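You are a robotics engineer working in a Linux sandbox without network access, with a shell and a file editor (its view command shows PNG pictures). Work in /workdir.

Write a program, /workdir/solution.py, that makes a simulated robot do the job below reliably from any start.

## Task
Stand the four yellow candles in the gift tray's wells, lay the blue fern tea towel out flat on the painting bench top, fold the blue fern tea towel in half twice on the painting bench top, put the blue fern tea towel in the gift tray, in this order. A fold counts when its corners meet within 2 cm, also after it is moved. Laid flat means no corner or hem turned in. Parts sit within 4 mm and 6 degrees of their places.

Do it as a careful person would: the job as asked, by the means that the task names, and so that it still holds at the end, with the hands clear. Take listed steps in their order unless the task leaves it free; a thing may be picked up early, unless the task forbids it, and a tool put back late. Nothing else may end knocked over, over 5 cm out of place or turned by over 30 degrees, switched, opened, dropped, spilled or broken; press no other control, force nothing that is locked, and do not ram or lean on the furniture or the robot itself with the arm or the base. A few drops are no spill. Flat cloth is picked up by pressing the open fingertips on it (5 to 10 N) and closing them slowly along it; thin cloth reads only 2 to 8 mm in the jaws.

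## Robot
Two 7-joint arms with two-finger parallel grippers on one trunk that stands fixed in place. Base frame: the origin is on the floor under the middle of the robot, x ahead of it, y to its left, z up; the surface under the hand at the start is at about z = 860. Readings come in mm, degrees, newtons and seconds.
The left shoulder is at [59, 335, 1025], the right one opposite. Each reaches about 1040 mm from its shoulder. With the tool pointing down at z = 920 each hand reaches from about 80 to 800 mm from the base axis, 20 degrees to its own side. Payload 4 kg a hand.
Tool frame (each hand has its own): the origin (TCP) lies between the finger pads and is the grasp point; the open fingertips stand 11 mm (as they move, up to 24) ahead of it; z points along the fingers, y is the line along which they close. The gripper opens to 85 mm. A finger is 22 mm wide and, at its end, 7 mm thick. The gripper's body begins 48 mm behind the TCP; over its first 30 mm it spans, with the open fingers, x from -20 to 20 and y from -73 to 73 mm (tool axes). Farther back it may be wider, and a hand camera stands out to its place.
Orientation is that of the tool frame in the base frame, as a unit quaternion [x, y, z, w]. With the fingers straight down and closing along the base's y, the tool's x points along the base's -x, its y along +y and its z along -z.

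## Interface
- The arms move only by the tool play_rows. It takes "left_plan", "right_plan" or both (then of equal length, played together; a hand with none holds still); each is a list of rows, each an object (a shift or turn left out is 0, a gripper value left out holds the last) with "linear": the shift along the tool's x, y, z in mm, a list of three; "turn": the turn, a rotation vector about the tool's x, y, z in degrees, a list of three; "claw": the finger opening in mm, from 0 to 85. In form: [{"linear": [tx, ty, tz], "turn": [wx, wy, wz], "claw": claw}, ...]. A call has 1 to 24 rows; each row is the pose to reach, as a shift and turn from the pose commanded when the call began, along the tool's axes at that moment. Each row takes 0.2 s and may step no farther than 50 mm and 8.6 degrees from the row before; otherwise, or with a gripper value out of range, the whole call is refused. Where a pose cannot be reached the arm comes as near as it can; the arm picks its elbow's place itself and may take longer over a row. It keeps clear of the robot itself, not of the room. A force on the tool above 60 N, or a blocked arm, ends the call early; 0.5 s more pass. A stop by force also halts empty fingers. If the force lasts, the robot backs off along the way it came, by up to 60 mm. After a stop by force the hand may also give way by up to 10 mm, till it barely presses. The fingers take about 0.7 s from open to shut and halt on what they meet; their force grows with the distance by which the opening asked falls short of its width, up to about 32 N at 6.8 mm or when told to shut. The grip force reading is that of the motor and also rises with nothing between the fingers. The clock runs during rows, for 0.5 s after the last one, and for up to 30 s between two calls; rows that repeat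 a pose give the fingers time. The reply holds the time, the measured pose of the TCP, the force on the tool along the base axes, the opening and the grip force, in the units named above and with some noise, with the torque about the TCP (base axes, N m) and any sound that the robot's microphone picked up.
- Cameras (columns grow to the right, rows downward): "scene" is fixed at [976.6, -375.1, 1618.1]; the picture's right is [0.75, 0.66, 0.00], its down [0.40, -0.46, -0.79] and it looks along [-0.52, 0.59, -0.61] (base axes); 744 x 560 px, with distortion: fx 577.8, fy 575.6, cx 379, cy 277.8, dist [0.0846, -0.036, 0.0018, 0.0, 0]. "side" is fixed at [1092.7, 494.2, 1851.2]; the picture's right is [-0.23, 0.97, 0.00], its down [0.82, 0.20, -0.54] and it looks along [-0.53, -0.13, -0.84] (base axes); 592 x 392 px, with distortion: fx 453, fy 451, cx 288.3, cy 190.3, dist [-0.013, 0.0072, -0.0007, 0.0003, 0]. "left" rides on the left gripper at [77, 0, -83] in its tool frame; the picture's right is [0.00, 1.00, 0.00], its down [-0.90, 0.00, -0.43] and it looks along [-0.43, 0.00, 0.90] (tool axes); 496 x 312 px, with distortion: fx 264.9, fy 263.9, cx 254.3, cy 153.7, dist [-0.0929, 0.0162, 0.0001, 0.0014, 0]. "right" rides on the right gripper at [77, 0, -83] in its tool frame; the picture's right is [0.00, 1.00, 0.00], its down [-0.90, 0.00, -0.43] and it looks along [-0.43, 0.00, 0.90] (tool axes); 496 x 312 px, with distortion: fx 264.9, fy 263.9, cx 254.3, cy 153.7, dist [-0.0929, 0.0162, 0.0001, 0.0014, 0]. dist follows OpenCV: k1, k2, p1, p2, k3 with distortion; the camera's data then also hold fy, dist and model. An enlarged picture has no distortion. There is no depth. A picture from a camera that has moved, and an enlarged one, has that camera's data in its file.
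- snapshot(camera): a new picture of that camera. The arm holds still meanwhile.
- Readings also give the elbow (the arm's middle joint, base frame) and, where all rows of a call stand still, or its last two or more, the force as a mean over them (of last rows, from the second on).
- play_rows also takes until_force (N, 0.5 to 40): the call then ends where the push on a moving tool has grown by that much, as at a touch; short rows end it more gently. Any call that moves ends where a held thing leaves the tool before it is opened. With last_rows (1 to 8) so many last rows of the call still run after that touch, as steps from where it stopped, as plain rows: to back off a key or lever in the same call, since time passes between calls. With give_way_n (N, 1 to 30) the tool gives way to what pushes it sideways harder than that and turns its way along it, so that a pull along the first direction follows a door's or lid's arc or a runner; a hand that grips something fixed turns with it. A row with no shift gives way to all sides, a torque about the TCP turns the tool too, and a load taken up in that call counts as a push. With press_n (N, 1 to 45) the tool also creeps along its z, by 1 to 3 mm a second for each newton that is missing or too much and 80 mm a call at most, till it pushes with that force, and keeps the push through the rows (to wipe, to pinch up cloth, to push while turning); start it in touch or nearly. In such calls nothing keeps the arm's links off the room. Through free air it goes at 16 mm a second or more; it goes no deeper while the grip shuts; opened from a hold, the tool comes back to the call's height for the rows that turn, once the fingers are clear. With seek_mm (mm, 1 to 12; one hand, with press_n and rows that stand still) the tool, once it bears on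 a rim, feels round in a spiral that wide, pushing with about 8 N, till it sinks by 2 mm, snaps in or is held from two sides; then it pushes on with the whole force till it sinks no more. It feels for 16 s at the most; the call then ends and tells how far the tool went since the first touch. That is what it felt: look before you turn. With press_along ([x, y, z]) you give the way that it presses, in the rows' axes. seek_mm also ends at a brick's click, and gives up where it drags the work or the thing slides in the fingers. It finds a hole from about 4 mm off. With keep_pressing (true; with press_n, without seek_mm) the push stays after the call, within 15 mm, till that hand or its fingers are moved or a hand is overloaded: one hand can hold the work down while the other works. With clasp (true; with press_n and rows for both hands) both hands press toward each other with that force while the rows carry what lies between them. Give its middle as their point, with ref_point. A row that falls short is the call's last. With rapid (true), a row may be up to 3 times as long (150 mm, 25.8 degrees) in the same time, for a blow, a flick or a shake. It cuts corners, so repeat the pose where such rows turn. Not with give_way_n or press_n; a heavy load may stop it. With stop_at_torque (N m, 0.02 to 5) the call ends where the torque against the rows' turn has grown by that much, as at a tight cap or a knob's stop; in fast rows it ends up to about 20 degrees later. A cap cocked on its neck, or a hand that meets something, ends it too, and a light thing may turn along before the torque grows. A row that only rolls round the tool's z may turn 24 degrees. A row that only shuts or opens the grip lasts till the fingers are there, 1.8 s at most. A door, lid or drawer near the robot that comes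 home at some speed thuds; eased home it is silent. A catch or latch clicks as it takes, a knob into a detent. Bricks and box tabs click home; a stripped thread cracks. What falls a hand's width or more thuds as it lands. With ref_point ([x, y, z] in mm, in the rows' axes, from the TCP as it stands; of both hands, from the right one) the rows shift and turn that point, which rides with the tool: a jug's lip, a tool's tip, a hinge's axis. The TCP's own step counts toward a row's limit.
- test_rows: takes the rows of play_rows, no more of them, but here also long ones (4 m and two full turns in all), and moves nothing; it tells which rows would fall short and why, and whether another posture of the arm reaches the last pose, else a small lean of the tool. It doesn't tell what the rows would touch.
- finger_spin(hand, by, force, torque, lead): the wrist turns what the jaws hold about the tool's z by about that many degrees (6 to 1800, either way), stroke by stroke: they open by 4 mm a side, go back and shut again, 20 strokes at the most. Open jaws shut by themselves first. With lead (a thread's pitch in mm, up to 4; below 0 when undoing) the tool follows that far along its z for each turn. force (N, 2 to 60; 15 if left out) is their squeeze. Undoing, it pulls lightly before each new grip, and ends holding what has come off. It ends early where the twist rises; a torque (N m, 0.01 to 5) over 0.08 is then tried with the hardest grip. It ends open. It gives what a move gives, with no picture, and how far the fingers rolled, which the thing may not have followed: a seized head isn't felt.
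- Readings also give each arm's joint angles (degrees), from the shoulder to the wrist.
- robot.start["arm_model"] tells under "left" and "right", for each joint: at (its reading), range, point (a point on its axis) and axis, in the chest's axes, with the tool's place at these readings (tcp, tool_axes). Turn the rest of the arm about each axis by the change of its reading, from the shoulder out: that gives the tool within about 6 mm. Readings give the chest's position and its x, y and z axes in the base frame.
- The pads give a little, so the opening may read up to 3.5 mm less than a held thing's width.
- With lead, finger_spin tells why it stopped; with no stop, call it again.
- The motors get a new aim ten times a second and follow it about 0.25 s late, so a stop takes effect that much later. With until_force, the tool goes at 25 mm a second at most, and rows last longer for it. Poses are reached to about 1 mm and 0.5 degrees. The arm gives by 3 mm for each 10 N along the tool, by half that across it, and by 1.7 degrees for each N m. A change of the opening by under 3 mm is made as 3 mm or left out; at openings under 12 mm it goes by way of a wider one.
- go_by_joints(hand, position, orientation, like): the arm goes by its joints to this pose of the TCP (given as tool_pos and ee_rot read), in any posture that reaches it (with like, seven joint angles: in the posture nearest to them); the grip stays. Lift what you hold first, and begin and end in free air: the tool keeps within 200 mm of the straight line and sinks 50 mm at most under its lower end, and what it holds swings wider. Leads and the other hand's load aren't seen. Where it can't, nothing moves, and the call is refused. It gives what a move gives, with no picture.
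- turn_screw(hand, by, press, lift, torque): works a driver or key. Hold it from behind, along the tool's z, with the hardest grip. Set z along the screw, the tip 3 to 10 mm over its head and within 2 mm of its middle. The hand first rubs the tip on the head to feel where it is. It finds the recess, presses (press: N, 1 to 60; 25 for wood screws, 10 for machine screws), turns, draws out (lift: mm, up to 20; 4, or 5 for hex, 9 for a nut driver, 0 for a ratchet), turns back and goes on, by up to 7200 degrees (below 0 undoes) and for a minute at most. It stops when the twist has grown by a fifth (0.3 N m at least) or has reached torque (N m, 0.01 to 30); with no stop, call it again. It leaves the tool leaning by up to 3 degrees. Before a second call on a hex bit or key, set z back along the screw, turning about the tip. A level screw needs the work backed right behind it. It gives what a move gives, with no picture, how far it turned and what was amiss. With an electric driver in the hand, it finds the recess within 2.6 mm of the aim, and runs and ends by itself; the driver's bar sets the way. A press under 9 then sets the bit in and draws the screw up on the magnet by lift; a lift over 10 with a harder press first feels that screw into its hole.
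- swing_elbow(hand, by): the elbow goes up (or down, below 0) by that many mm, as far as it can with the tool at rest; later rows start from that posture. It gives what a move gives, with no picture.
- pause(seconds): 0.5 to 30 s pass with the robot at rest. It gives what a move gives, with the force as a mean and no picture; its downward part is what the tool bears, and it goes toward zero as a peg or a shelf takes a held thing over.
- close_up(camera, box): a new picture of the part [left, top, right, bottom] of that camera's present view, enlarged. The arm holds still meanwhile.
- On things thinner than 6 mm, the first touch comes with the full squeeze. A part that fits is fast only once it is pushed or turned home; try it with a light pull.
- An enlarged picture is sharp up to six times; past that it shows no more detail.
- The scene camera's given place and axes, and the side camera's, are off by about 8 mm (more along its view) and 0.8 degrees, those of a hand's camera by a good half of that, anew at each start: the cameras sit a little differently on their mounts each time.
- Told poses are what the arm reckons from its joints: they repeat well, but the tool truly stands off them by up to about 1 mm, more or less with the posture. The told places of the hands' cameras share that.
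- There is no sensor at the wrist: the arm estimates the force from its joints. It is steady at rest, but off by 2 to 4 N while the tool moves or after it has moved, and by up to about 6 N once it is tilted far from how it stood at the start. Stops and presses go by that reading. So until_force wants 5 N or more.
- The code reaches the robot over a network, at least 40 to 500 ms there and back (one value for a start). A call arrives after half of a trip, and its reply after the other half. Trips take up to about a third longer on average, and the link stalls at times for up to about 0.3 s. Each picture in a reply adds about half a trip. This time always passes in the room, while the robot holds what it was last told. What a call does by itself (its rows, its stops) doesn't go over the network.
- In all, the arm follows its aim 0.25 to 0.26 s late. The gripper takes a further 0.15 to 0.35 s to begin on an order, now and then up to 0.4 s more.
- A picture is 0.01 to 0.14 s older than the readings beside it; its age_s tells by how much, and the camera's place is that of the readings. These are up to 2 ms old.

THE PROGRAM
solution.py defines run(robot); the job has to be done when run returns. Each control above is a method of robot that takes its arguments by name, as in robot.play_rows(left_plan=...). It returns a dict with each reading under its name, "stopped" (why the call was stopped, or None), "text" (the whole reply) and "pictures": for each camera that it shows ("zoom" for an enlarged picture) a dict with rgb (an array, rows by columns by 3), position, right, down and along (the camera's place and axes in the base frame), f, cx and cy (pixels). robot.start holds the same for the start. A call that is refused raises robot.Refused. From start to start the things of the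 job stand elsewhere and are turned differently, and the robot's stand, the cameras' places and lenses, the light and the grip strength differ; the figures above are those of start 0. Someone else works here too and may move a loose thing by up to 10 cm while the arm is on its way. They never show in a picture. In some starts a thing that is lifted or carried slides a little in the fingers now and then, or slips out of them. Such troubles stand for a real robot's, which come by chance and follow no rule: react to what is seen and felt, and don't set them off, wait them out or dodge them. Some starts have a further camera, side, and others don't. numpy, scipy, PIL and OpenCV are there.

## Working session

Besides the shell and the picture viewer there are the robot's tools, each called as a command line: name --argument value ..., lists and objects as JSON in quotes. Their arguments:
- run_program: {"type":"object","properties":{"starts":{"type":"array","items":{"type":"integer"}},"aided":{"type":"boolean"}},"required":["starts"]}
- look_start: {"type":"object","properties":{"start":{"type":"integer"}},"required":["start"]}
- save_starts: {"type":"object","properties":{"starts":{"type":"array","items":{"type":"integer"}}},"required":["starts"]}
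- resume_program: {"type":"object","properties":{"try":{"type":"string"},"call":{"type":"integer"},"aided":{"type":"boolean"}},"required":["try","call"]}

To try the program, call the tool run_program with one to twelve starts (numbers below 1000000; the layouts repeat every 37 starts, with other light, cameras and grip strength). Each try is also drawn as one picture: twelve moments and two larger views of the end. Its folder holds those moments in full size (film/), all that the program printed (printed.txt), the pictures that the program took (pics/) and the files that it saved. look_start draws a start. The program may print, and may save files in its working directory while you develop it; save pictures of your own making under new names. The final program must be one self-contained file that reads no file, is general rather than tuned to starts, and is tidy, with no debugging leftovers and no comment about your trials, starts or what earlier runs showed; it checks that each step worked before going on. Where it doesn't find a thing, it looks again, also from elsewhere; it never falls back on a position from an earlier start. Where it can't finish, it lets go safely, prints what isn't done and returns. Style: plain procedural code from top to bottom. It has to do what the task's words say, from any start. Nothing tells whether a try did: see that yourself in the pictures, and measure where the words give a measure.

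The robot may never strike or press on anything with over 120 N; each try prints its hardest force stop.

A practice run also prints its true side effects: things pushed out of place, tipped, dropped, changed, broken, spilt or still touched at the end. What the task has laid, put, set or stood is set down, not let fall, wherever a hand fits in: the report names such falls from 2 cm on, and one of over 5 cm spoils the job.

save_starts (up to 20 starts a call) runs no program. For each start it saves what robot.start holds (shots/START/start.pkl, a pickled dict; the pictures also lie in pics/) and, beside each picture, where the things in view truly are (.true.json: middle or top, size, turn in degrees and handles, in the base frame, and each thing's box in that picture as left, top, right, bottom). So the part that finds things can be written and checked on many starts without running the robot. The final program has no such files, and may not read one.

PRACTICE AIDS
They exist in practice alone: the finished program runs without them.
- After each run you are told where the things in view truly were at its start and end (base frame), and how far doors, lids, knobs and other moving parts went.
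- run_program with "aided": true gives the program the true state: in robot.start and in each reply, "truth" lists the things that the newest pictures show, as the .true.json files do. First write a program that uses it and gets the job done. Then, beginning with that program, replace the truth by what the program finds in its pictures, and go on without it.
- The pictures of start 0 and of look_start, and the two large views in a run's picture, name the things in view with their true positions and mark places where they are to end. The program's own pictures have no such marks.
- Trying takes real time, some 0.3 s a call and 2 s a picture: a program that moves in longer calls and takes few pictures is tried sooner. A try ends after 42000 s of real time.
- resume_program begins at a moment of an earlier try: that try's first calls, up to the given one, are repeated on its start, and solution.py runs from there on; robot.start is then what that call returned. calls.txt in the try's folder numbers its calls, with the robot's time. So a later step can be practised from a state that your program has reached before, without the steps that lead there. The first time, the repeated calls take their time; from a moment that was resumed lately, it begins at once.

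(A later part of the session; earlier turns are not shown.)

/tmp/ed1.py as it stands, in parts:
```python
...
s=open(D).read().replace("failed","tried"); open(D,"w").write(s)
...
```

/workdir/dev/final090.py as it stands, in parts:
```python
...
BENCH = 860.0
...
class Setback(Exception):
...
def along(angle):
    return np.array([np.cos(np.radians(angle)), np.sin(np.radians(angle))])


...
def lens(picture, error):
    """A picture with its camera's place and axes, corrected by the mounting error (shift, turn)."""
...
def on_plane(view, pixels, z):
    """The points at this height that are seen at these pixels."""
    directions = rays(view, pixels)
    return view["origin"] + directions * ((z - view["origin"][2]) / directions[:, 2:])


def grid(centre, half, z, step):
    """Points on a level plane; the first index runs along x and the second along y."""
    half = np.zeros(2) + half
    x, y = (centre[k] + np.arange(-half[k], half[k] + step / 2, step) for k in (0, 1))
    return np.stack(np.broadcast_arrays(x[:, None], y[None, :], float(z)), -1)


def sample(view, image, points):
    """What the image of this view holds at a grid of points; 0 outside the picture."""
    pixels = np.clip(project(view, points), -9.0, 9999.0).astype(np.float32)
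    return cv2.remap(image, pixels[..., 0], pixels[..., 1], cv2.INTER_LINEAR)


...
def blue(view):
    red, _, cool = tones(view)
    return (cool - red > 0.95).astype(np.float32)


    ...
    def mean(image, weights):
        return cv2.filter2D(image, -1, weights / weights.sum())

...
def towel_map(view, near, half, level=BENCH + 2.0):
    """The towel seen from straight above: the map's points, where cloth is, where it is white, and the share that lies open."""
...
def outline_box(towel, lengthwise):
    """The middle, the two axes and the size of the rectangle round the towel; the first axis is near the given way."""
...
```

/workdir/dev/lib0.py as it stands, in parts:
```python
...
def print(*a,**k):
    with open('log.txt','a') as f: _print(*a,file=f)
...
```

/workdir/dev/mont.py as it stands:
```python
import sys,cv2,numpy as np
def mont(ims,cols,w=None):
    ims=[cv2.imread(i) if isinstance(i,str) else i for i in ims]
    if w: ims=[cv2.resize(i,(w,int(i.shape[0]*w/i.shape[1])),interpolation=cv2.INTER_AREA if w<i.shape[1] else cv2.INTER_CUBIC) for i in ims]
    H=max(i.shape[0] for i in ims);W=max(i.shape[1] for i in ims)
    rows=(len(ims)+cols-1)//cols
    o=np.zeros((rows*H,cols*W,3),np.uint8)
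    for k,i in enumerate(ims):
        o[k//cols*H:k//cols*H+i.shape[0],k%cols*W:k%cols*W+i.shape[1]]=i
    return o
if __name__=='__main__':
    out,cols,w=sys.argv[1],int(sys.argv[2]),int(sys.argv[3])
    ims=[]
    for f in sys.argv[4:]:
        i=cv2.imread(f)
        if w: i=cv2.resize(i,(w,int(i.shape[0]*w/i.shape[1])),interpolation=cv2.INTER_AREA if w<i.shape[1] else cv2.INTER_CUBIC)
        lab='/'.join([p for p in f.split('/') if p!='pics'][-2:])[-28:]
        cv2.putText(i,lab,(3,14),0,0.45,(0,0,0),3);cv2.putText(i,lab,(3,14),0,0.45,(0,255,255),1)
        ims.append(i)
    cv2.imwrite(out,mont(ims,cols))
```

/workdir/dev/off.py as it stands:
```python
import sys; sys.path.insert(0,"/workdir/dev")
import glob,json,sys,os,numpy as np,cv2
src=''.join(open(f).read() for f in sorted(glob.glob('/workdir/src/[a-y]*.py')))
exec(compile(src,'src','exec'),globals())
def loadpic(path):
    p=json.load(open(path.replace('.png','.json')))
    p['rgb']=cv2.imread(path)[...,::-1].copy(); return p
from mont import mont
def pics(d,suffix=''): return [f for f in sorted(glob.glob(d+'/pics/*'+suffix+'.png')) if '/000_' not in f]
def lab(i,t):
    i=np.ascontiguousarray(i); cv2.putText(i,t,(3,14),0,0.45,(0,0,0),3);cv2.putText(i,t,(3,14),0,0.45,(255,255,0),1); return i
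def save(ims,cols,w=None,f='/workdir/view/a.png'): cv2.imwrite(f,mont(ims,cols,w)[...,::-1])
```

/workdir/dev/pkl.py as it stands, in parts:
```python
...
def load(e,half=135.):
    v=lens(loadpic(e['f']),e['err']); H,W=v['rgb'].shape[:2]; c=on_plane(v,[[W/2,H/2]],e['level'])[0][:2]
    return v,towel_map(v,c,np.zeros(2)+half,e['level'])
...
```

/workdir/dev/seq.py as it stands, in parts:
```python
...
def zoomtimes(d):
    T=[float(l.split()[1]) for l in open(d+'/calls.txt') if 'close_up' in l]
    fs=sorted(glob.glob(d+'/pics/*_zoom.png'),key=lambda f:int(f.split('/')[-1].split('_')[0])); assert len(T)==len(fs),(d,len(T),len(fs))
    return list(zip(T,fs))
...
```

run_program --starts '[298,302,304,307,309,311,313,315,318,323,327,330]' --aided false

```text
start 298: the program ran to its end; ended at 4087 s after 1746 calls; force stops 0; side effects: none; picture: runs/090_start298/film.png
truly, at the start (base frame, mm): beeswax votive middle [383.0, 139.0, 898.0], turned 178.0 degrees; beeswax votive middle [492.0, 53.0, 877.0], turned -6.0 degrees; beeswax votive middle [557.0, 63.0, 877.0], turned -3.0 degrees; beeswax votive middle [672.0, 127.0, 877.0], turned -94.0 degrees; blue fern tea towel middle [481.0, -418.0, 877.0], its own corners [[375.0, -458.0, 878.0], [505.0, -483.0, 861.0], [632.0, -387.0, 878.0], [429.0, -333.0, 861.0]], 31% lying open; painting bench top top [790.0, 200.0, 860.0], turned -90.0 degrees; gift tray top [495.0, 347.0, 872.0], turned -90.0 degrees; gift tray middle [495.0, 320.0, 881.0], turned -90.0 degrees; gift parts board middle [495.0, 280.0, 864.0], turned -90.0 degrees
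truly, at the end (base frame, mm): beeswax votive middle [408.0, 226.0, 902.0], turned 178.0 degrees; beeswax votive middle [583.0, 228.0, 902.0], turned -80.0 degrees; beeswax votive middle [523.0, 227.0, 902.0], turned 125.0 degrees; beeswax votive middle [466.0, 227.0, 902.0], turned -55.0 degrees; blue fern tea towel middle [496.0, 345.0, 876.0], its own corners [[410.0, 286.0, 875.0], [411.0, 285.0, 876.0], [408.0, 277.0, 882.0], [415.0, 278.0, 883.0]], 27% lying open; painting bench top top [790.0, 200.0, 860.0], turned -90.0 degrees; gift tray top [495.0, 347.0, 872.0], turned -90.0 degrees; gift tray middle [495.0, 320.0, 881.0], turned -90.0 degrees; gift parts board middle [495.0, 280.0, 864.0], turned -90.0 degrees
Beginning a candle again: stopped in row 17 (left hand): the held thing left the tool; the commanded pose is now the measured one
Beginning the second fold again: the pleat does not hold both layers
Spreading the towel again: its first fold is not true (0.79).
Spreading the towel again: its first fold is not true (1.89).
Beginning the second fold again: the pleat does not hold both layers
Spreading the towel again: its first fold is not true (1.02).
Folding again: the towel is folded, with its corners about 30 mm apart.
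Folding again: the towel is folded, with its corners about 23 mm apart.
Folding again: the towel is folded, with its corners about 22 mm apart.
Folding again: the towel is folded, with its corners about 32 mm apart.
Folding again: the towel is folded, with its corners about 37 mm apart.
Folding again: the towel is folded, with its corners about 22 mm apart.
The towel is folded; its corners seem 14 mm apart and 14 mm high.
The towel is in the tray; its corners seem 14 mm apart.

start 302: the program ran to its end; ended at 1874 s after 772 calls; force stops 0; side effects: none; picture: runs/090_start302/film.png
truly, at the start (base frame, mm): beeswax votive middle [409.0, 206.0, 898.0], turned 77.0 degrees; beeswax votive middle [445.0, 101.0, 877.0], turned -3.0 degrees; beeswax votive middle [527.0, 195.0, 898.0], turned -90.0 degrees; beeswax votive middle [586.0, 167.0, 898.0], turned -23.0 degrees; blue fern tea towel middle [484.0, -358.0, 877.0], its own corners [[435.0, -466.0, 873.0], [530.0, -433.0, 861.0], [603.0, -358.0, 864.0], [471.0, -297.0, 862.0]], 31% lying open; painting bench top top [790.0, 250.0, 860.0], turned -90.0 degrees; gift tray top [495.0, 397.0, 872.0], turned -90.0 degrees; gift parts board middle [495.0, 330.0, 864.0], turned -90.0 degrees; gift tray middle [495.0, 370.0, 881.0], turned -90.0 degrees
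truly, at the end (base frame, mm): beeswax votive middle [408.0, 276.0, 902.0], turned 78.0 degrees; beeswax votive middle [467.0, 276.0, 902.0], turned -28.0 degrees; beeswax votive middle [525.0, 276.0, 902.0], turned -90.0 degrees; beeswax votive middle [582.0, 276.0, 902.0], turned -24.0 degrees; blue fern tea towel middle [494.0, 394.0, 876.0], its own corners [[401.0, 335.0, 882.0], [406.0, 333.0, 880.0], [402.0, 341.0, 875.0], [406.0, 338.0, 876.0]], 27% lying open; painting bench top top [790.0, 250.0, 860.0], turned -90.0 degrees; gift tray top [495.0, 397.0, 872.0], turned -90.0 degrees; gift tray middle [495.0, 370.0, 881.0], turned -90.0 degrees; gift parts board middle [495.0, 330.0, 864.0], turned -90.0 degrees
Folding again: the towel is folded, with its corners about 46 mm apart.
Spreading the towel again: stopped in row 8 (right hand): the held thing left the tool; the commanded pose is now the measured one
Spreading the towel again: stopped in row 5 (right hand): the held thing left the tool; the commanded pose is now the measured one
Beginning the second fold again: the pleat does not hold both layers
Spreading the towel again: its first fold is not true (6.29).
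The towel is folded; its corners seem 13 mm apart and 12 mm high.
The towel is in the tray; its corners seem 14 mm apart.

start 304: the program ran to its end; ended at 1143 s after 477 calls; force stops 0; side effects: none; picture: runs/090_start304/film.png
truly, at the start (base frame, mm): beeswax votive middle [524.0, 128.0, 898.0], turned 101.0 degrees; beeswax votive middle [714.0, 154.0, 898.0], turned -85.0 degrees; beeswax votive middle [586.0, 136.0, 898.0], turned -40.0 degrees; beeswax votive middle [708.0, 50.0, 877.0], turned 3.0 degrees; blue fern tea towel middle [592.0, -386.0, 876.0], its own corners [[543.0, -487.0, 875.0], [620.0, -446.0, 861.0], [735.0, -353.0, 861.0], [503.0, -295.0, 866.0]], 33% lying open; painting bench top top [890.0, 200.0, 860.0], turned -90.0 degrees; gift tray top [595.0, 347.0, 872.0], turned -90.0 degrees; gift parts board middle [595.0, 280.0, 864.0], turned -90.0 degrees; gift tray middle [595.0, 320.0, 881.0], turned -90.0 degrees
truly, at the end (base frame, mm): beeswax votive middle [508.0, 226.0, 902.0], turned 100.0 degrees; beeswax votive middle [682.0, 225.0, 902.0], turned -84.0 degrees; beeswax votive middle [566.0, 226.0, 902.0], turned -41.0 degrees; beeswax votive middle [624.0, 225.0, 902.0], turned 116.0 degrees; blue fern tea towel middle [596.0, 341.0, 876.0], its own corners [[510.0, 281.0, 873.0], [523.0, 293.0, 874.0], [504.0, 277.0, 875.0], [510.0, 282.0, 883.0]], 27% lying open; painting bench top top [890.0, 200.0, 860.0], turned -90.0 degrees; gift tray top [595.0, 346.0, 872.0], turned -90.0 degrees; gift tray middle [595.0, 319.0, 881.0], turned -90.0 degrees; gift parts board middle [595.0, 280.0, 864.0], turned -90.0 degrees
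Folding again: the towel is folded, with its corners about 97 mm apart.
The towel is folded; its corners seem 16 mm apart and 12 mm high.
The towel is in the tray; its corners seem 14 mm apart.

start 307: the program ran to its end; ended at 978 s after 453 calls; force stops 0; side effects: none; picture: runs/090_start307/film.png
truly, at the start (base frame, mm): beeswax votive middle [372.0, 247.0, 898.0], turned -161.0 degrees; beeswax votive middle [471.0, 216.0, 898.0], turned 8.0 degrees; beeswax votive middle [527.0, 245.0, 898.0], turned -90.0 degrees; beeswax votive middle [604.0, 261.0, 898.0], turned -19.0 degrees; blue fern tea towel middle [477.0, -299.0, 876.0], its own corners [[419.0, -406.0, 866.0], [500.0, -359.0, 861.0], [611.0, -290.0, 881.0], [441.0, -179.0, 861.0]], 34% lying open; painting bench top top [790.0, 300.0, 860.0], turned -90.0 degrees; gift tray top [495.0, 447.0, 872.0], turned -90.0 degrees; gift parts board middle [495.0, 380.0, 864.0], turned -90.0 degrees; gift tray middle [495.0, 420.0, 881.0], turned -90.0 degrees; glass muller middle [780.0, -200.0, 910.0], turned 90.0 degrees
truly, at the end (base frame, mm): beeswax votive middle [408.0, 327.0, 902.0], turned -158.0 degrees; beeswax votive middle [468.0, 327.0, 902.0], turned 8.0 degrees; beeswax votive middle [525.0, 327.0, 902.0], turned -95.0 degrees; beeswax votive middle [583.0, 327.0, 902.0], turned -23.0 degrees; blue fern tea towel middle [494.0, 446.0, 876.0], its own corners [[404.0, 386.0, 876.0], [410.0, 386.0, 873.0], [404.0, 389.0, 883.0], [401.0, 389.0, 880.0]], 27% lying open; painting bench top top [790.0, 300.0, 860.0], turned -90.0 degrees; gift tray top [495.0, 447.0, 872.0], turned -90.0 degrees; gift tray middle [495.0, 420.0, 881.0], turned -90.0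 degrees; gift parts board middle [495.0, 380.0, 864.0], turned -90.0 degrees
Beginning a candle again: stopped in row 5 (left hand): the held thing left the tool; the commanded pose is now the measured one
Folding again: the towel is folded, with its corners about 92 mm apart.
The towel is folded; its corners seem 14 mm apart and 13 mm high.
The towel is in the tray; its corners seem 12 mm apart.

start 309: the program ran to its end; ended at 644 s after 295 calls; force stops 0; side effects: none; picture: runs/090_start309/film.png
truly, at the start (base frame, mm): beeswax votive middle [439.0, 132.0, 898.0], turned -32.0 degrees; beeswax votive middle [512.0, 145.0, 898.0], turned -90.0 degrees; beeswax votive middle [577.0, 145.0, 898.0], turned -90.0 degrees; beeswax votive middle [655.0, 118.0, 898.0], turned 36.0 degrees; blue fern tea towel middle [542.0, -433.0, 876.0], its own corners [[451.0, -536.0, 861.0], [580.0, -509.0, 861.0], [700.0, -405.0, 873.0], [531.0, -373.0, 862.0]], 34% lying open; painting bench top top [840.0, 200.0, 860.0], turned -90.0 degrees; gift tray top [545.0, 347.0, 872.0], turned -90.0 degrees; gift tray middle [545.0, 320.0, 881.0], turned -90.0 degrees; gift parts board middle [545.0, 280.0, 864.0], turned -90.0 degrees
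truly, at the end (base frame, mm): beeswax votive middle [459.0, 225.0, 902.0], turned -31.0 degrees; beeswax votive middle [516.0, 225.0, 902.0], turned -90.0 degrees; beeswax votive middle [575.0, 225.0, 902.0], turned -90.0 degrees; beeswax votive middle [631.0, 226.0, 902.0], turned 36.0 degrees; blue fern tea towel middle [546.0, 340.0, 876.0], its own corners [[457.0, 281.0, 883.0], [458.0, 279.0, 885.0], [461.0, 276.0, 878.0], [458.0, 278.0, 882.0]], 26% lying open; painting bench top top [840.0, 200.0, 860.0], turned -90.0 degrees; gift tray top [545.0, 346.0, 872.0], turned -90.0 degrees; gift tray middle [545.0, 319.0, 881.0], turned -90.0 degrees; gift parts board middle [545.0, 280.0, 864.0], turned -90.0 degrees
Spreading the towel again: its first fold is not true (1.43).
The towel is folded; its corners seem 10 mm apart and 12 mm high.
The towel is in the tray; its corners seem 11 mm apart.

start 311: the program ran to its end; ended at 2305 s after 986 calls; force stops 0; side effects: none; picture: runs/090_start311/film.png
truly, at the start (base frame, mm): beeswax votive middle [383.0, 359.0, 877.0], turned 2.0 degrees; beeswax votive middle [473.0, 433.0, 898.0], turned -136.0 degrees; beeswax votive middle [527.0, 445.0, 898.0], turned -90.0 degrees; beeswax votive middle [596.0, 421.0, 898.0], turned 150.0 degrees; blue fern tea towel middle [487.0, -90.0, 883.0], its own corners [[417.0, -192.0, 863.0], [541.0, -140.0, 861.0], [614.0, -92.0, 861.0], [465.0, -22.0, 896.0]], 23% lying open; painting bench top top [790.0, 500.0, 860.0], turned -90.0 degrees; gift tray top [495.0, 647.0, 872.0], turned -90.0 degrees; gift tray middle [495.0, 620.0, 881.0], turned -90.0 degrees; gift parts board middle [495.0, 580.0, 864.0], turned -90.0 degrees
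truly, at the end (base frame, mm): beeswax votive middle [409.0, 527.0, 902.0], turned 64.0 degrees; beeswax votive middle [467.0, 526.0, 902.0], turned -136.0 degrees; beeswax votive middle [525.0, 526.0, 902.0], turned -90.0 degrees; beeswax votive middle [581.0, 528.0, 902.0], turned 151.0 degrees; blue fern tea towel middle [496.0, 646.0, 877.0], its own corners [[406.0, 593.0, 873.0], [409.0, 590.0, 873.0], [406.0, 581.0, 881.0], [411.0, 584.0, 887.0]], 28% lying open; painting bench top top [790.0, 500.0, 860.0], turned -90.0 degrees; gift tray top [495.0, 647.0, 872.0], turned -90.0 degrees; gift tray middle [495.0, 620.0, 881.0], turned -90.0 degrees; gift parts board middle [495.0, 580.0, 864.0], turned -90.0 degrees
Beginning the second fold again: the pleat does not hold both layers
Spreading the towel again: its first fold is not true (1.43).
Spreading the towel again: its first fold is not true (1.31).
Spreading the towel again: stopped in row 12 (right hand): the held thing left the tool; the commanded pose is now the measured one
Folding again: the towel is folded, with its corners about 20 mm apart.
Beginning the second fold again: the pleat does not hold both layers
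Spreading the towel again: its first fold is not true (1.03).
Beginning the second fold again: the pleat does not hold both layers
Spreading the towel again: its first fold is not true (0.76).
Spreading the towel again: stopped in row 13 (left hand): the held thing left the tool; the commanded pose is now the measured one
The towel is folded; its corners seem 17 mm apart and 12 mm high.
The towel is in the tray; its corners seem 15 mm apart.

start 313: the program ran to its end; ended at 1009 s after 426 calls; force stops 0; side effects: none; picture: runs/090_start313/film.png
truly, at the start (base frame, mm): beeswax votive middle [398.0, 245.0, 898.0], turned -90.0 degrees; beeswax votive middle [463.0, 245.0, 898.0], turned -90.0 degrees; beeswax votive middle [527.0, 245.0, 898.0], turned -90.0 degrees; beeswax votive middle [619.0, 235.0, 898.0], turned -69.0 degrees; blue fern tea towel middle [480.0, -288.0, 878.0], its own corners [[382.0, -388.0, 863.0], [505.0, -340.0, 861.0], [607.0, -287.0, 866.0], [476.0, -215.0, 861.0]], 28% lying open; painting bench top top [790.0, 300.0, 860.0], turned -90.0 degrees; gift tray top [495.0, 447.0, 872.0], turned -90.0 degrees; gift parts board middle [495.0, 380.0, 864.0], turned -90.0 degrees; gift tray middle [495.0, 420.0, 881.0], turned -90.0 degrees; glass muller middle [780.0, -200.0, 910.0], turned 90.0 degrees
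truly, at the end (base frame, mm): beeswax votive middle [409.0, 330.0, 902.0], turned -84.0 degrees; beeswax votive middle [467.0, 330.0, 902.0], turned -90.0 degrees; beeswax votive middle [524.0, 330.0, 902.0], turned -89.0 degrees; beeswax votive middle [583.0, 330.0, 902.0], turned -69.0 degrees; blue fern tea towel middle [491.0, 447.0, 876.0], its own corners [[398.0, 393.0, 873.0], [400.0, 394.0, 877.0], [396.0, 392.0, 883.0], [409.0, 386.0, 884.0]], 27% lying open; painting bench top top [790.0, 300.0, 860.0], turned -90.0 degrees; gift tray top [495.0, 449.0, 872.0], turned -90.0 degrees; gift tray middle [495.0, 422.0, 881.0], turned -90.0 degrees; gift parts board middle [495.0, 380.0, 864.0], turned -90.0 degrees
truly, parts that move: ultrasonic run key slides from 0 (shut) to 4 (open) mm: -0 at the start, -0 to -0 on the way, -0 at the end
Beginning a candle again: the candle has been moved
Beginning the second fold again: the pleat does not hold both layers
Spreading the towel again: its first fold is not true (1.04).
The towel is folded; its corners seem 14 mm apart and 10 mm high.
The towel is in the tray; its corners seem 14 mm apart.

start 315: the program ran to its end; ended at 3697 s after 1546 calls; force stops 0; side effects: none; picture: runs/090_start315/film.png
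truly, at the start (base frame, mm): beeswax votive middle [473.0, 113.0, 898.0], turned 131.0 degrees; beeswax votive middle [549.0, 54.0, 877.0], turned 3.0 degrees; beeswax votive middle [625.0, 120.0, 898.0], turned 98.0 degrees; beeswax votive middle [699.0, 59.0, 877.0], turned 4.0 degrees; blue fern tea towel middle [582.0, -415.0, 882.0], its own corners [[530.0, -513.0, 867.0], [615.0, -485.0, 861.0], [681.0, -407.0, 876.0], [531.0, -413.0, 863.0]], 24% lying open; painting bench top top [890.0, 200.0, 860.0], turned -90.0 degrees; gift tray top [595.0, 347.0, 872.0], turned -90.0 degrees; gift tray middle [595.0, 320.0, 881.0], turned -90.0 degrees; gift parts board middle [595.0, 280.0, 864.0], turned -90.0 degrees
truly, at the end (base frame, mm): beeswax votive middle [508.0, 229.0, 902.0], turned 131.0 degrees; beeswax votive middle [682.0, 229.0, 902.0], turned 84.0 degrees; beeswax votive middle [622.0, 230.0, 902.0], turned 98.0 degrees; beeswax votive middle [566.0, 230.0, 902.0], turned 50.0 degrees; blue fern tea towel middle [601.0, 345.0, 876.0], its own corners [[509.0, 289.0, 877.0], [516.0, 288.0, 874.0], [510.0, 286.0, 882.0], [512.0, 283.0, 877.0]], 27% lying open; painting bench top top [890.0, 200.0, 860.0], turned -90.0 degrees; gift tray top [595.0, 348.0, 872.0], turned -90.0 degrees; gift tray middle [595.0, 321.0, 881.0], turned -90.0 degrees; gift parts board middle [595.0, 280.0, 864.0], turned -90.0 degrees
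Beginning the second fold again: the pleat does not hold both layers
Spreading the towel again: its first fold is not true (1.26).
Spreading the towel again: its first fold is not true (1.06).
Taking up the towel again: stopped in row 14 (left hand): the held thing left the tool; the commanded pose is now the measured one
Spreading the towel again: stopped in row 5 (left hand): the held thing left the tool; the commanded pose is now the measured one
Spreading the towel again: stopped in row 5 (left hand): the held thing left the tool; the commanded pose is now the measured one
Beginning the second fold again: the pleat does not hold both layers
Spreading the towel again: its first fold is not true (3.07).
Spreading the towel again: its first fold is not true (2.92).
Folding again: the towel is folded, with its corners about 20 mm apart.
Folding again: the towel is folded, with its corners about 18 mm apart.
Folding again: the towel is folded, with its corners about 85 mm apart.
Spreading the towel again: stopped in row 4 (left hand): the held thing left the tool; the commanded pose is now the measured one
Spreading the towel again: stopped in row 9 (left hand): the held thing left the tool; the commanded pose is now the measured one
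Folding again: the towel is folded, with its corners about 18 mm apart.
Folding again: the towel is folded, with its corners about 33 mm apart.
The towel is folded; its corners seem 11 mm apart and 12 mm high.
The towel is in the tray; its corners seem 12 mm apart.

start 318: the program ran to its end; ended at 688 s after 302 calls; force stops 0; side effects: none; picture: runs/090_start318/film.png
truly, at the start (base frame, mm): beeswax votive middle [485.0, 76.0, 898.0], turned -142.0 degrees; beeswax votive middle [562.0, 95.0, 898.0], turned -90.0 degrees; beeswax votive middle [627.0, 95.0, 898.0], turned -90.0 degrees; beeswax votive middle [567.0, 1.0, 878.0], turned 176.0 degrees; blue fern tea towel middle [599.0, -401.0, 875.0], its own corners [[476.0, -491.0, 863.0], [624.0, -451.0, 861.0], [733.0, -404.0, 869.0], [543.0, -316.0, 861.0]], 31% lying open; painting bench top top [890.0, 150.0, 860.0], turned -90.0 degrees; gift tray top [595.0, 297.0, 872.0], turned -90.0 degrees; gift tray middle [595.0, 270.0, 881.0], turned -90.0 degrees; gift parts board middle [595.0, 230.0, 864.0], turned -90.0 degrees
truly, at the end (base frame, mm): beeswax votive middle [681.0, 179.0, 902.0], turned 179.0 degrees; beeswax votive middle [566.0, 179.0, 902.0], turned -89.0 degrees; beeswax votive middle [625.0, 179.0, 902.0], turned -90.0 degrees; beeswax votive middle [508.0, 179.0, 902.0], turned 153.0 degrees; blue fern tea towel middle [597.0, 300.0, 876.0], its own corners [[506.0, 243.0, 873.0], [508.0, 241.0, 874.0], [508.0, 238.0, 879.0], [510.0, 239.0, 881.0]], 25% lying open; painting bench top top [890.0, 150.0, 860.0], turned -90.0 degrees; gift tray top [595.0, 298.0, 872.0], turned -90.0 degrees; gift tray middle [595.0, 271.0, 881.0], turned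 -90.0 degrees; gift parts board middle [595.0, 230.0, 864.0], turned -90.0 degrees
Beginning a candle again: the candle has been moved
The towel is folded; its corners seem 10 mm apart and 8 mm high.
The towel is in the tray; its corners seem 10 mm apart.

start 323: the program ran to its end; ended at 1623 s after 647 calls; force stops 0; side effects: none; picture: runs/090_start323/film.png
truly, at the start (base frame, mm): beeswax votive middle [490.0, 69.0, 898.0], turned -142.0 degrees; beeswax votive middle [553.0, 73.0, 898.0], turned -45.0 degrees; beeswax votive middle [622.0, 75.0, 898.0], turned 96.0 degrees; beeswax votive middle [692.0, 95.0, 898.0], turned -90.0 degrees; blue fern tea towel middle [593.0, -397.0, 879.0], its own corners [[509.0, -492.0, 880.0], [625.0, -468.0, 861.0], [745.0, -396.0, 861.0], [578.0, -311.0, 871.0]], 27% lying open; painting bench top top [890.0, 150.0, 860.0], turned -90.0 degrees; gift tray top [595.0, 297.0, 872.0], turned -90.0 degrees
truly, at the end (base frame, mm): beeswax votive middle [509.0, 178.0, 902.0], turned -142.0 degrees; beeswax votive middle [566.0, 178.0, 902.0], turned -45.0 degrees; beeswax votive middle [625.0, 178.0, 902.0], turned 96.0 degrees; beeswax votive middle [683.0, 178.0, 902.0], turned -90.0 degrees; blue fern tea towel middle [596.0, 292.0, 876.0], its own corners [[503.0, 240.0, 876.0], [506.0, 238.0, 878.0], [501.0, 235.0, 880.0], [508.0, 234.0, 884.0]], 26% lying open; painting bench top top [890.0, 150.0, 860.0], turned -90.0 degrees; gift tray top [595.0, 297.0, 872.0], turned -90.0 degrees; gift tray middle [595.0, 270.0, 881.0], turned -90.0 degrees; gift parts board middle [595.0, 230.0, 864.0], turned -90.0 degrees
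truly, parts that move: brush spinner crank turns from 0 (shut) to 360 (open) degrees: -0 at the start, -0 to -0 on the way, -0 at the end
Folding again: the towel is folded, with its corners about 21 mm apart.
Beginning the second fold again: the pleat does not hold both layers
Spreading the towel again: its first fold is not true (0.76).
The towel is folded; its corners seem 11 mm apart and 12 mm high.
The towel is in the tray; its corners seem 11 mm apart.

start 327: the program ran to its end; ended at 1944 s after 713 calls; force stops 0; side effects: none; picture: runs/090_start327/film.png
truly, at the start (base frame, mm): beeswax votive middle [348.0, 595.0, 898.0], turned -90.0 degrees; beeswax votive middle [419.0, 561.0, 898.0], turned -78.0 degrees; beeswax votive middle [477.0, 595.0, 898.0], turned -90.0 degrees; beeswax votive middle [620.0, 603.0, 877.0], turned -89.0 degrees; blue fern tea towel middle [435.0, 48.0, 881.0], its own corners [[327.0, -41.0, 861.0], [464.0, 10.0, 861.0], [540.0, 64.0, 934.0], [337.0, 95.0, 861.0]], 27% lying open; painting bench top top [740.0, 650.0, 860.0], turned -90.0 degrees; gift tray top [445.0, 797.0, 872.0], turned -90.0 degrees; wooden palette middle [680.0, -30.0, 862.0], turned -86.0 degrees; glass muller middle [730.0, 150.0, 910.0], turned 90.0 degrees; gift parts board middle [445.0, 730.0, 864.0], turned -90.0 degrees
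truly, at the end (base frame, mm): beeswax votive middle [360.0, 674.0, 902.0], turned -90.0 degrees; beeswax votive middle [418.0, 675.0, 902.0], turned -79.0 degrees; beeswax votive middle [475.0, 675.0, 902.0], turned -90.0 degrees; beeswax votive middle [534.0, 676.0, 902.0], turned -9.0 degrees; blue fern tea towel middle [445.0, 787.0, 876.0], its own corners [[354.0, 731.0, 879.0], [359.0, 730.0, 877.0], [355.0, 727.0, 885.0], [354.0, 726.0, 882.0]], 28% lying open; painting bench top top [740.0, 650.0, 860.0], turned -90.0 degrees; gift tray top [445.0, 796.0, 872.0], turned -90.0 degrees; gift tray middle [445.0, 769.0, 881.0], turned -90.0 degrees; gift parts board middle [445.0, 730.0, 864.0], turned -90.0 degrees
truly, parts that move: painting bench top far right drawer slides from 0 (shut) to 601 (open) mm: 0 at the start, 0 to 0 on the way, 0 at the end; painting bench top right drawer slides from 0 (shut) to 601 (open) mm: 0 at the start, 0 to 0 on the way, 0 at the end; painting bench top left drawer slides from 0 (shut) to 601 (open) mm: 0 at the start, 0 to 0 on the way, 0 at the end; painting bench bottom right drawer slides from 0 (shut) to 601 (open) mm: 0 at the start, 0 to 0 on the way, 0 at the end; painting bench bottom left drawer slides from 0 (shut) to 601 (open) mm: 0 at the start, 0 to 0 on the way, 0 at the end; painting bench bottom far right drawer slides from 0 (shut) to 601 (open) mm: 0 at the start, 0 to 0 on the way, 0 at the end; brush spinner chuck turns from 0 (shut) to 360 (open) degrees: -0 at the start, -0 to -0 on the way, -0 at the end
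Folding again: the towel is folded, with its corners about 17 mm apart.
Folding again: the towel is folded, with its corners about 18 mm apart.
Folding again: the towel is folded, with its corners about 18 mm apart.
The towel is folded; its corners seem 11 mm apart and 16 mm high.
The towel is in the tray; its corners seem 12 mm apart.

start 330: the program ran to its end; ended at 3094 s after 1341 calls; force stops 0; side effects: none; picture: runs/090_start330/film.png
truly, at the start (base frame, mm): beeswax votive middle [447.0, 195.0, 898.0], turned -90.0 degrees; beeswax votive middle [512.0, 195.0, 898.0], turned -90.0 degrees; beeswax votive middle [577.0, 195.0, 898.0], turned -90.0 degrees; beeswax votive middle [629.0, 169.0, 898.0], turned 72.0 degrees; blue fern tea towel middle [542.0, -368.0, 878.0], its own corners [[464.0, -474.0, 861.0], [569.0, -424.0, 861.0], [673.0, -362.0, 861.0], [469.0, -266.0, 861.0]], 32% lying open; painting bench top top [840.0, 250.0, 860.0], turned -90.0 degrees; gift tray top [545.0, 397.0, 872.0], turned -90.0 degrees; gift parts board middle [545.0, 330.0, 864.0], turned -90.0 degrees; gift tray middle [545.0, 370.0, 881.0], turned -90.0 degrees
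truly, at the end (base frame, mm): beeswax votive middle [458.0, 278.0, 902.0], turned -95.0 degrees; beeswax votive middle [517.0, 278.0, 902.0], turned -89.0 degrees; beeswax votive middle [575.0, 278.0, 902.0], turned -90.0 degrees; beeswax votive middle [631.0, 278.0, 902.0], turned 124.0 degrees; blue fern tea towel middle [540.0, 397.0, 876.0], its own corners [[447.0, 340.0, 875.0], [452.0, 338.0, 873.0], [456.0, 335.0, 887.0], [453.0, 330.0, 874.0]], 27% lying open; painting bench top top [840.0, 250.0, 860.0], turned -90.0 degrees; gift tray top [545.0, 397.0, 872.0], turned -90.0 degrees; gift tray middle [545.0, 370.0, 881.0], turned -90.0 degrees; gift parts board middle [545.0, 330.0, 864.0], turned -90.0 degrees
truly, parts that move: painting bench top far right drawer slides from 0 (shut) to 601 (open) mm: 0 at the start, 0 to 0 on the way, 0 at the end; painting bench top right drawer slides from 0 (shut) to 601 (open) mm: 0 at the start, 0 to 0 on the way, 0 at the end; painting bench top left drawer slides from 0 (shut) to 601 (open) mm: 0 at the start, 0 to 0 on the way, 0 at the end; painting bench bottom right drawer slides from 0 (shut) to 601 (open) mm: 0 at the start, 0 to 0 on the way, 0 at the end; painting bench bottom left drawer slides from 0 (shut) to 601 (open) mm: 0 at the start, 0 to 0 on the way, 0 at the end
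Beginning a candle again: the candle has been moved
Beginning a candle again: stopped in row 4 (left hand): the held thing left the tool; the commanded pose is now the measured one
Beginning the second fold again: the pleat does not hold both layers
Spreading the towel again: its first fold is not true (0.73).
Beginning the second fold again: the pleat does not hold both layers
Spreading the towel again: its first fold is not true (0.81).
Beginning the second fold again: the pleat does not hold both layers
Spreading the towel again: its first fold is not true (0.60).
Folding again: the towel is folded, with its corners about 18 mm apart.
Folding again: the towel is folded, with its corners about 21 mm apart.
Folding again: the towel is folded, with its corners about 21 mm apart.
Folding again: the towel is folded, with its corners about 21 mm apart.
The towel is folded; its corners seem 16 mm apart and 10 mm high.
The towel is in the tray; its corners seem 13 mm apart.
```

```bash
cd /workdir; cmp solution.py dev/final090.py && echo same; cat > dev/res090.py <<'EOF'
import numpy as np
from itertools import combinations
R={298:([[410,286,875],[411,285,876],[408,277,882],[415,278,883]],(496,345),(495,347),[(408,226),(583,228),(523,227),(466,227)]),
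302:([[401,335,882],[406,333,880],[402,341,875],[406,338,876]],(494,394),(495,397),[(408,276),(467,276),(525,276),(582,276)]),
304:([[510,281,873],[523,293,874],[504,277,875],[510,282,883]],(596,341),(595,346),[(508,226),(682,225),(566,226),(624,225)]),
307:([[404,386,876],[410,386,873],[404,389,883],[401,389,880]],(494,446),(495,447),[(408,327),(468,327),(525,327),(583,327)]),
309:([[457,281,883],[458,279,885],[461,276,878],[458,278,882]],(546,340),(545,346),[(459,225),(516,225),(575,225),(631,226)]),
311:([[406,593,873],[409,590,873],[406,581,881],[411,584,887]],(496,646),(495,647),[(409,527),(467,526),(525,526),(581,528)]),
313:([[398,393,873],[400,394,877],[396,392,883],[409,386,884]],(491,447),(495,449),[(409,330),(467,330),(524,330),(583,330)]),
315:([[509,289,877],[516,288,874],[510,286,882],[512,283,877]],(601,345),(595,348),[(508,229),(682,229),(622,230),(566,230)]),
318:([[506,243,873],[508,241,874],[508,238,879],[510,239,881]],(597,300),(595,298),[(681,179),(566,179),(625,179),(508,179)]),
323:([[503,240,876],[506,238,878],[501,235,880],[508,234,884]],(596,292),(595,297),[(509,178),(566,178),(625,178),(683,178)]),
327:([[354,731,879],[359,730,877],[355,727,885],[354,726,882]],(445,787),(445,796),[(360,674),(418,675),(475,675),(534,676)]),
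330:([[447,340,875],[452,338,873],[456,335,887],[453,330,874]],(540,397),(545,397),[(458,278),(517,278),(575,278),(631,278)])}
for n,(q,m,t,c) in R.items():
    q=np.array(q,float); wells=np.array([[t[0]+k*58.5,t[1]-120] for k in (-1.5,-.5,.5,1.5)])
    print(n,'spread %.1f'%max(np.linalg.norm(a-b) for a,b in combinations(q,2)),'towel off %.0f'%np.linalg.norm(np.subtract(m,t)),'candles off %.1f'%np.linalg.norm(np.array(sorted(c))-wells,axis=1).max())
EOF
python3 dev/res090.py
```

```text
same
298 spread 12.4 towel off 2 candles off 1.2
302 spread 10.2 towel off 3 candles off 1.6
304 spread 24.9 towel off 5 candles off 1.2
307 spread 12.0 towel off 1 candles off 2.2
309 spread 8.2 towel off 6 candles off 2.0
311 spread 17.4 towel off 1 candles off 2.0
313 spread 17.1 towel off 4 candles off 2.0
315 spread 10.2 towel off 7 candles off 3.0
318 spread 9.8 towel off 3 candles off 2.0
323 spread 11.2 towel off 5 candles off 2.0
327 spread 9.4 towel off 9 candles off 3.4
330 spread 15.8 towel off 5 candles off 2.0
```

```bash
cd /workdir && ls runs/090_start304/film | head -20; cat dev/y5.py; cat dev/seq.py | head -40
```

```text
00_0s.png
01_41s.png
02_83s.png
03_124s.png
04_180s.png
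05_261s.png
06_366s.png
07_511s.png
08_706s.png
09_833s.png
10_979s.png
11_1143s.png
exec(open('/workdir/dev/seq.py').read().split("if __name__")[0])
import pickle
out={}
for d in sorted(glob.glob('runs/074_*')):
    Z=zoomtimes(d); seq=[]
    for t,f in Z:
        v=lens(loadpic(f),np.zeros(6)); H,W=v['rgb'].shape[:2]
        if blue(v).mean()<0.05: continue
        c=on_plane(v,[[W/2,H/2]],BENCH)[0]
        if v['axes'][2,2]>-0.8: seq.append((t,f,-1,0,0)); continue
        m=towel_map(v,c[:2],(200,280))
        mid,ax,size=outline_box(m,along(90.))
        seq.append((t,f,m['open'],*size))
    out[d]=seq
    def code(s):
        if s[2]<0: return 'r'
        if s[2]>.95: return 'F'
        if 0.45<s[2]<.58 and s[3]>345 and s[4]<150: return 'S'
        if s[2]<.33 and min(s[3:])<150 and max(s[3:])<215: return 'P'
        return str(int(s[2]*10))
    print(d[-3:],''.join(code(s) for s in seq))
pickle.dump(out,open('/tmp/seq074.pkl','wb'))
# seq.py run_dir... : plan views of every towel look with true corners (digits) and next pinch points
exec(open('/workdir/dev/off.py').read())
import re,ast
def looks(d):
    L=open(d+'/log.txt').read().split('\n'); out=[]
    for l in L:
        if ' SEE ' in l:
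            out.append({'t':l[1:l.index('.')],'tt':float(l[1:l.index('/')]),'pinch':[],'note':''})
            if '[' in l[8:]: out[-1]['err']=np.array(ast.literal_eval(l[l.index('[',8):l.rindex(']')+1])); out[-1]['level']=float(l.split()[-1])
        elif out and ' corners ' in l and 'Q' not in out[-1]:
            out[-1]['Q']=ast.literal_eval(l[l.index('[[' ):l.index(']]')+2]); out[-1]['open']=l.split('open ')[1].split()[0]
        elif out and ' pinch ' in l:
            out[-1]['pinch']+=[(h,float(x),float(y),float(a)) for h,x,y,a in re.findall(r'(left|right):\(\[([-\d.]+), ([-\d.]+)\],([-\d.]+)',l)]
        elif out and 'PRINT' in l: out[-1]['note']+=' !'+l.split('again:')[-1][4:20]
        elif out and ' DO ' in l: out[-1]['note']+=' '+l.split()[-1][:6]
        elif out and 'lifted' in l: out[-1]['note']+='^'
        elif out and ' PH ' not in l and (' spread ' in l or ' pairs ' in l): out[-1]['note']+=' ('+l.split(None,2)[2]+')'
    return out
def zoomtimes(d):
    T=[float(l.split()[1]) for l in open(d+'/calls.txt') if 'close_up' in l]
    fs=sorted(glob.glob(d+'/pics/*_zoom.png'),key=lambda f:int(f.split('/')[-1].split('_')[0])); assert len(T)==len(fs),(d,len(T),len(fs))
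    return list(zip(T,fs))
def zooms(d):
    C=zoomtimes(d)
    return [(min(C,key=lambda c:abs(c[0]-k['tt']))[1],k) for k in looks(d)]
def plan(f,k,half=(200,260),step=1.7,err=np.zeros(6)):
    v=lens(loadpic(f),k.get('err',err)); H,W=v['rgb'].shape[:2]
    c=on_plane(v,[[W/2,H/2]],BENCH)[0]; P=grid(c,half,k.get('level',862),step)
    im=np.ascontiguousarray(sample(v,v['rgb'],P)[::-1,::-1]); H,W=im.shape[:2]
    px=lambda p:(int(W-1-(p[1]-P[0,0,1])/step),int(H-1-(p[0]-P[0,0,0])/step))
    for i,q in enumerate(k.get('Q',[])): cv2.putText(im,str(i),tuple(np.add(px(q),(-4,4)).tolist()),0,0.4,(255,60,60),1)
    for h,x,y,a in k['pinch']:
        p=np.array([x,y]); cv2.line(im,px(p-20*along(a+90)),px(p+20*along(a+90)),(0,255,0) if h=='left' else (255,0,255),2)
    cv2.putText(im,k['note'],(1,H-4),0,0.42,(0,0,0),3);cv2.putText(im,k['note'],(1,H-4),0,0.42,(255,255,255),1)
    return lab(im,'%s t%s %s'%(f.split('/')[-3][9:],k['t'],k.get('open')))
if __name__=='__main__':
    rows=[]; n=int(os.environ.get('N',9)); step=float(os.environ.get('STEPMM',3))
    for d in sys.argv[1:]:
        d,_,sl=d.partition('@')
        rows+=[plan(f,k,step=step,half=(175,250)) for f,k in eval('zooms(d)[%s]'%(sl or ':'))]
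```

View /workdir/runs/090_start304/film.png

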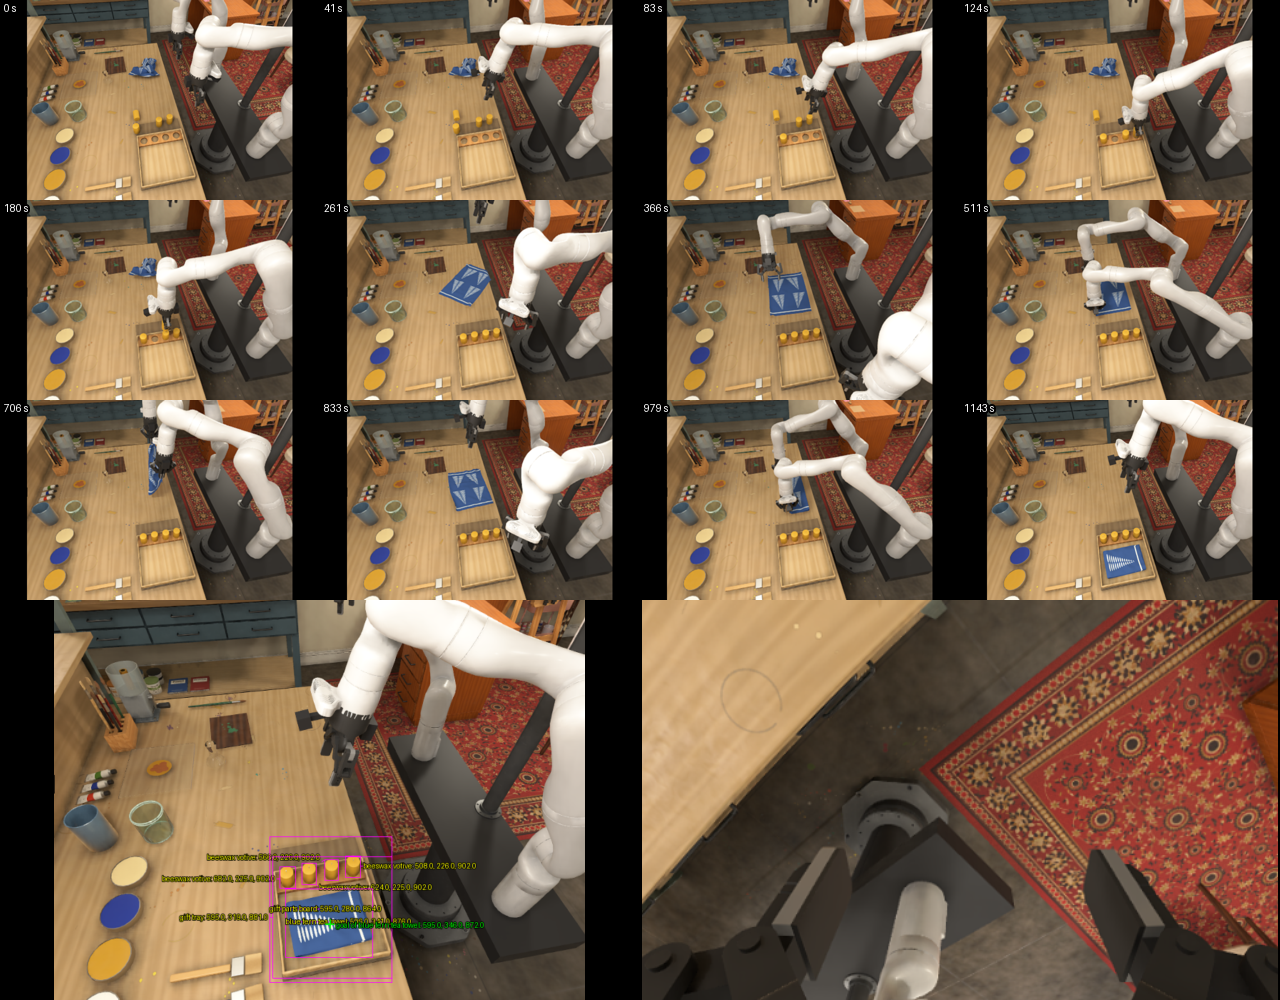

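```bash
cd /workdir && cat > dev/y12.py <<'EOF'
exec(open('/workdir/dev/seq.py').read().split("if __name__")[0])
import pickle
out={}
for d in sorted(glob.glob(sys.argv[1])):
    Z=zoomtimes(d); seq=[]
    for t,f in Z:
        v=lens(loadpic(f),np.zeros(6)); H,W=v['rgb'].shape[:2]
        if blue(v).mean()<0.05: continue
        c=on_plane(v,[[W/2,H/2]],BENCH)[0]
        if v['axes'][2,2]>-0.8: seq.append((t,f,'r')); continue
        m=towel_map(v,c[:2],(200,280))
        mid,ax,size=outline_box(m,along(90.)); o=m['open']
        seq.append((t,f,'F' if o>.93 else 'S' if 0.44<o<.58 and size[0]>335 and size[1]<150 else 'P' if o<.33 and min(size)<155 and max(size)<215 else str(int(o*10))))
    out[d]=seq
    print(d[-3:],''.join(s[2] for s in seq))
pickle.dump(out,open('/workdir/dev/seq_%s.pkl'%sys.argv[2],'wb'))
EOF
python3 dev/y12.py 'runs/090_*' 090 & python3 dev/y12.py 'runs/073_*' 073 > /tmp/o73 & python3 dev/y12.py 'runs/074_*' 074 > /tmp/o74; wait; cat /tmp/o73 /tmp/o74; cat dev/off.py
```

```text
298 25FFrSS545FFrFrFr456FFrFrSSSSSS34355FFFrFrSPP4SS3SSS53346FFFFFFFFrSPP2P223352246FFFrSPPS423344445FrSPP7FFrSPPPPP233455FrSPP2SS3457FrSPrPPP
302 25646665FFFFFFrFrSPP2P3SS245884334556FrSSSSSSSS58FrSPrPP
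304 38FFFFrFFFFrFrS224457FFFFFFrSPrPPP
307 378FFFFFrFrS33223232446FFrFrSPrPP
309 3546FrSF9FrFrSPrPPP
311 24S4FFrFrSSS6FFrS625Fr8939FrFrFFrSPP223S558FFFFrFrSS6FFFrSS6632247FFr9FFFrSPrPP
313 2579FFFrFrSS55S3556FFrFrSPrPP
315 256FrSS45FrFrS235335535578FFrSS555358FrS9FrFFrSPP5577S5FFFrSPP5544546FFrS22224353346673338FrSPP2PS67FrSPP2P457F6FFrSPrPPP
318 26FFFFFFFrSPrPPP
323 245578FF7FFFFrSPPSS5667FFFFFrFrFrFrFrSS56FFrSPrPPP
327 22259FrSPP367FFFFFrSPP224457FFFrSPPPP35888FrFrSPrPP
330 36879FFFrFFFFrSS55FFrFrSSSS5488FFrFFrFrSS555457FrSPP4668FFFFFrFFrSPPPPP4458FFFrSPP4SS4557FrFFrFrFrSPP56FrSPrPPP
222 268FrSPPP
223 35346FrFrSPPPP45478FrFFFrSSPPP
225 2578889FFFrFFrSPPPPSS67FrSPPP
226 37FFrS558FFrSPPP
227 35443FFrFrFrSSS5369FrFrS4S68FrS4S67FFrFrSSPPPP
229 37FFFrFrSPPP4567FrFFrFr44545656FrSPPPP
231 278FFFrFrSPPS47FrSPPP
232 357FrSPPPP
234 258FrSPPP
236 37FrSPPP
248 26FFrFrSPPP
255 245FFrSPPS333357FFrSSPPP2S456FFFrS4S56FFrFr43SSS4S58FFrS99FrSPPP
275 37FFFrFrS69FrSPPSS564S359FFrFrSS6F9FFrSS55FFrSPP232334436FFrSS546FrS33465547FFFFrSSS55666FFFFFrSPP459FFrSPPPP
277 2687FFFrSPP46FrFrS35SS335566FFrFrSPP3S66FFrSPPPPPPPP222458FFrSPPP
279 26FFFFrSS546FFFrFrS59FrSS456FFr8FFFFFrSS8FrFrSPPP
280 26788888FrSS59FrSS2324868866FrFr43SSSS8FFrFr456FFrFFrFrFF7FrSPP468FrSPP4FFFrFrFrSS22356888454455S557FFrSPPPPP2247FFrFrSPP3SS43337FrSPPP
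282 22458FrSPPPP
283 246788888FrFrFrSPPPP
284 27FFFFrSPPPP
287 24458FrSPPP
288 3687FFrSSS67FrSPP5564448FFrFFrFFr856FFrSSSSS547FFrFrFrSPPP
289 
291 24555FFrSPPSS3S559FFrSS6FFrSPPP
294 266FFFrFrFrS58FrSSSS34S48FrSPPP
import sys; sys.path.insert(0,"/workdir/dev")
import glob,json,sys,os,numpy as np,cv2
src=''.join(open(f).read() for f in sorted(glob.glob('/workdir/src/[a-y]*.py')))
exec(compile(src,'src','exec'),globals())
def loadpic(path):
    p=json.load(open(path.replace('.png','.json')))
    p['rgb']=cv2.imread(path)[...,::-1].copy(); return p
from mont import mont
def pics(d,suffix=''): return [f for f in sorted(glob.glob(d+'/pics/*'+suffix+'.png')) if '/000_' not in f]
def lab(i,t):
    i=np.ascontiguousarray(i); cv2.putText(i,t,(3,14),0,0.45,(0,0,0),3);cv2.putText(i,t,(3,14),0,0.45,(255,255,0),1); return i
def save(ims,cols,w=None,f='/workdir/view/a.png'): cv2.imwrite(f,mont(ims,cols,w)[...,::-1])
```

```bash
cd /workdir && cat > dev/y13.py <<'EOF'
exec(open('/workdir/dev/off.py').read())
import pickle
S={}
for k in ('073','074','090'): S.update(pickle.load(open('/workdir/dev/seq_%s.pkl'%k,'rb')))
def last(d):
    s=S[d]; iF=max(i for i,x in enumerate(s) if x[2]=='F'); tail=s[iF:]
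    iS=max(i for i,x in enumerate(tail) if x[2]=='S')
    return tail[0],tail[iS],tail[iS+1:]
def top(f,half,step,level=862.):
    v=lens(loadpic(f),np.zeros(6)); H,W=v['rgb'].shape[:2]; c=on_plane(v,[[W/2,H/2]],level)[0]
    return np.ascontiguousarray(sample(v,v['rgb'],grid(c,half,level,step))[::-1,::-1])
if __name__=='__main__':
    rows=[]
    for d in [d for d in S if '090' in d]:
        F,St,P=last(d)
        ims=[top(F[1],(150,215),1.9),top(St[1],(150,215),1.9),top(P[0][1],(150,110),1.9),top(P[-1][1],(150,150),1.9,878.)]
        rows.append(lab(np.hstack(ims),d[-3:]))
    save(rows,2)
EOF
python3 dev/y13.py
```

```text
(no output)
```

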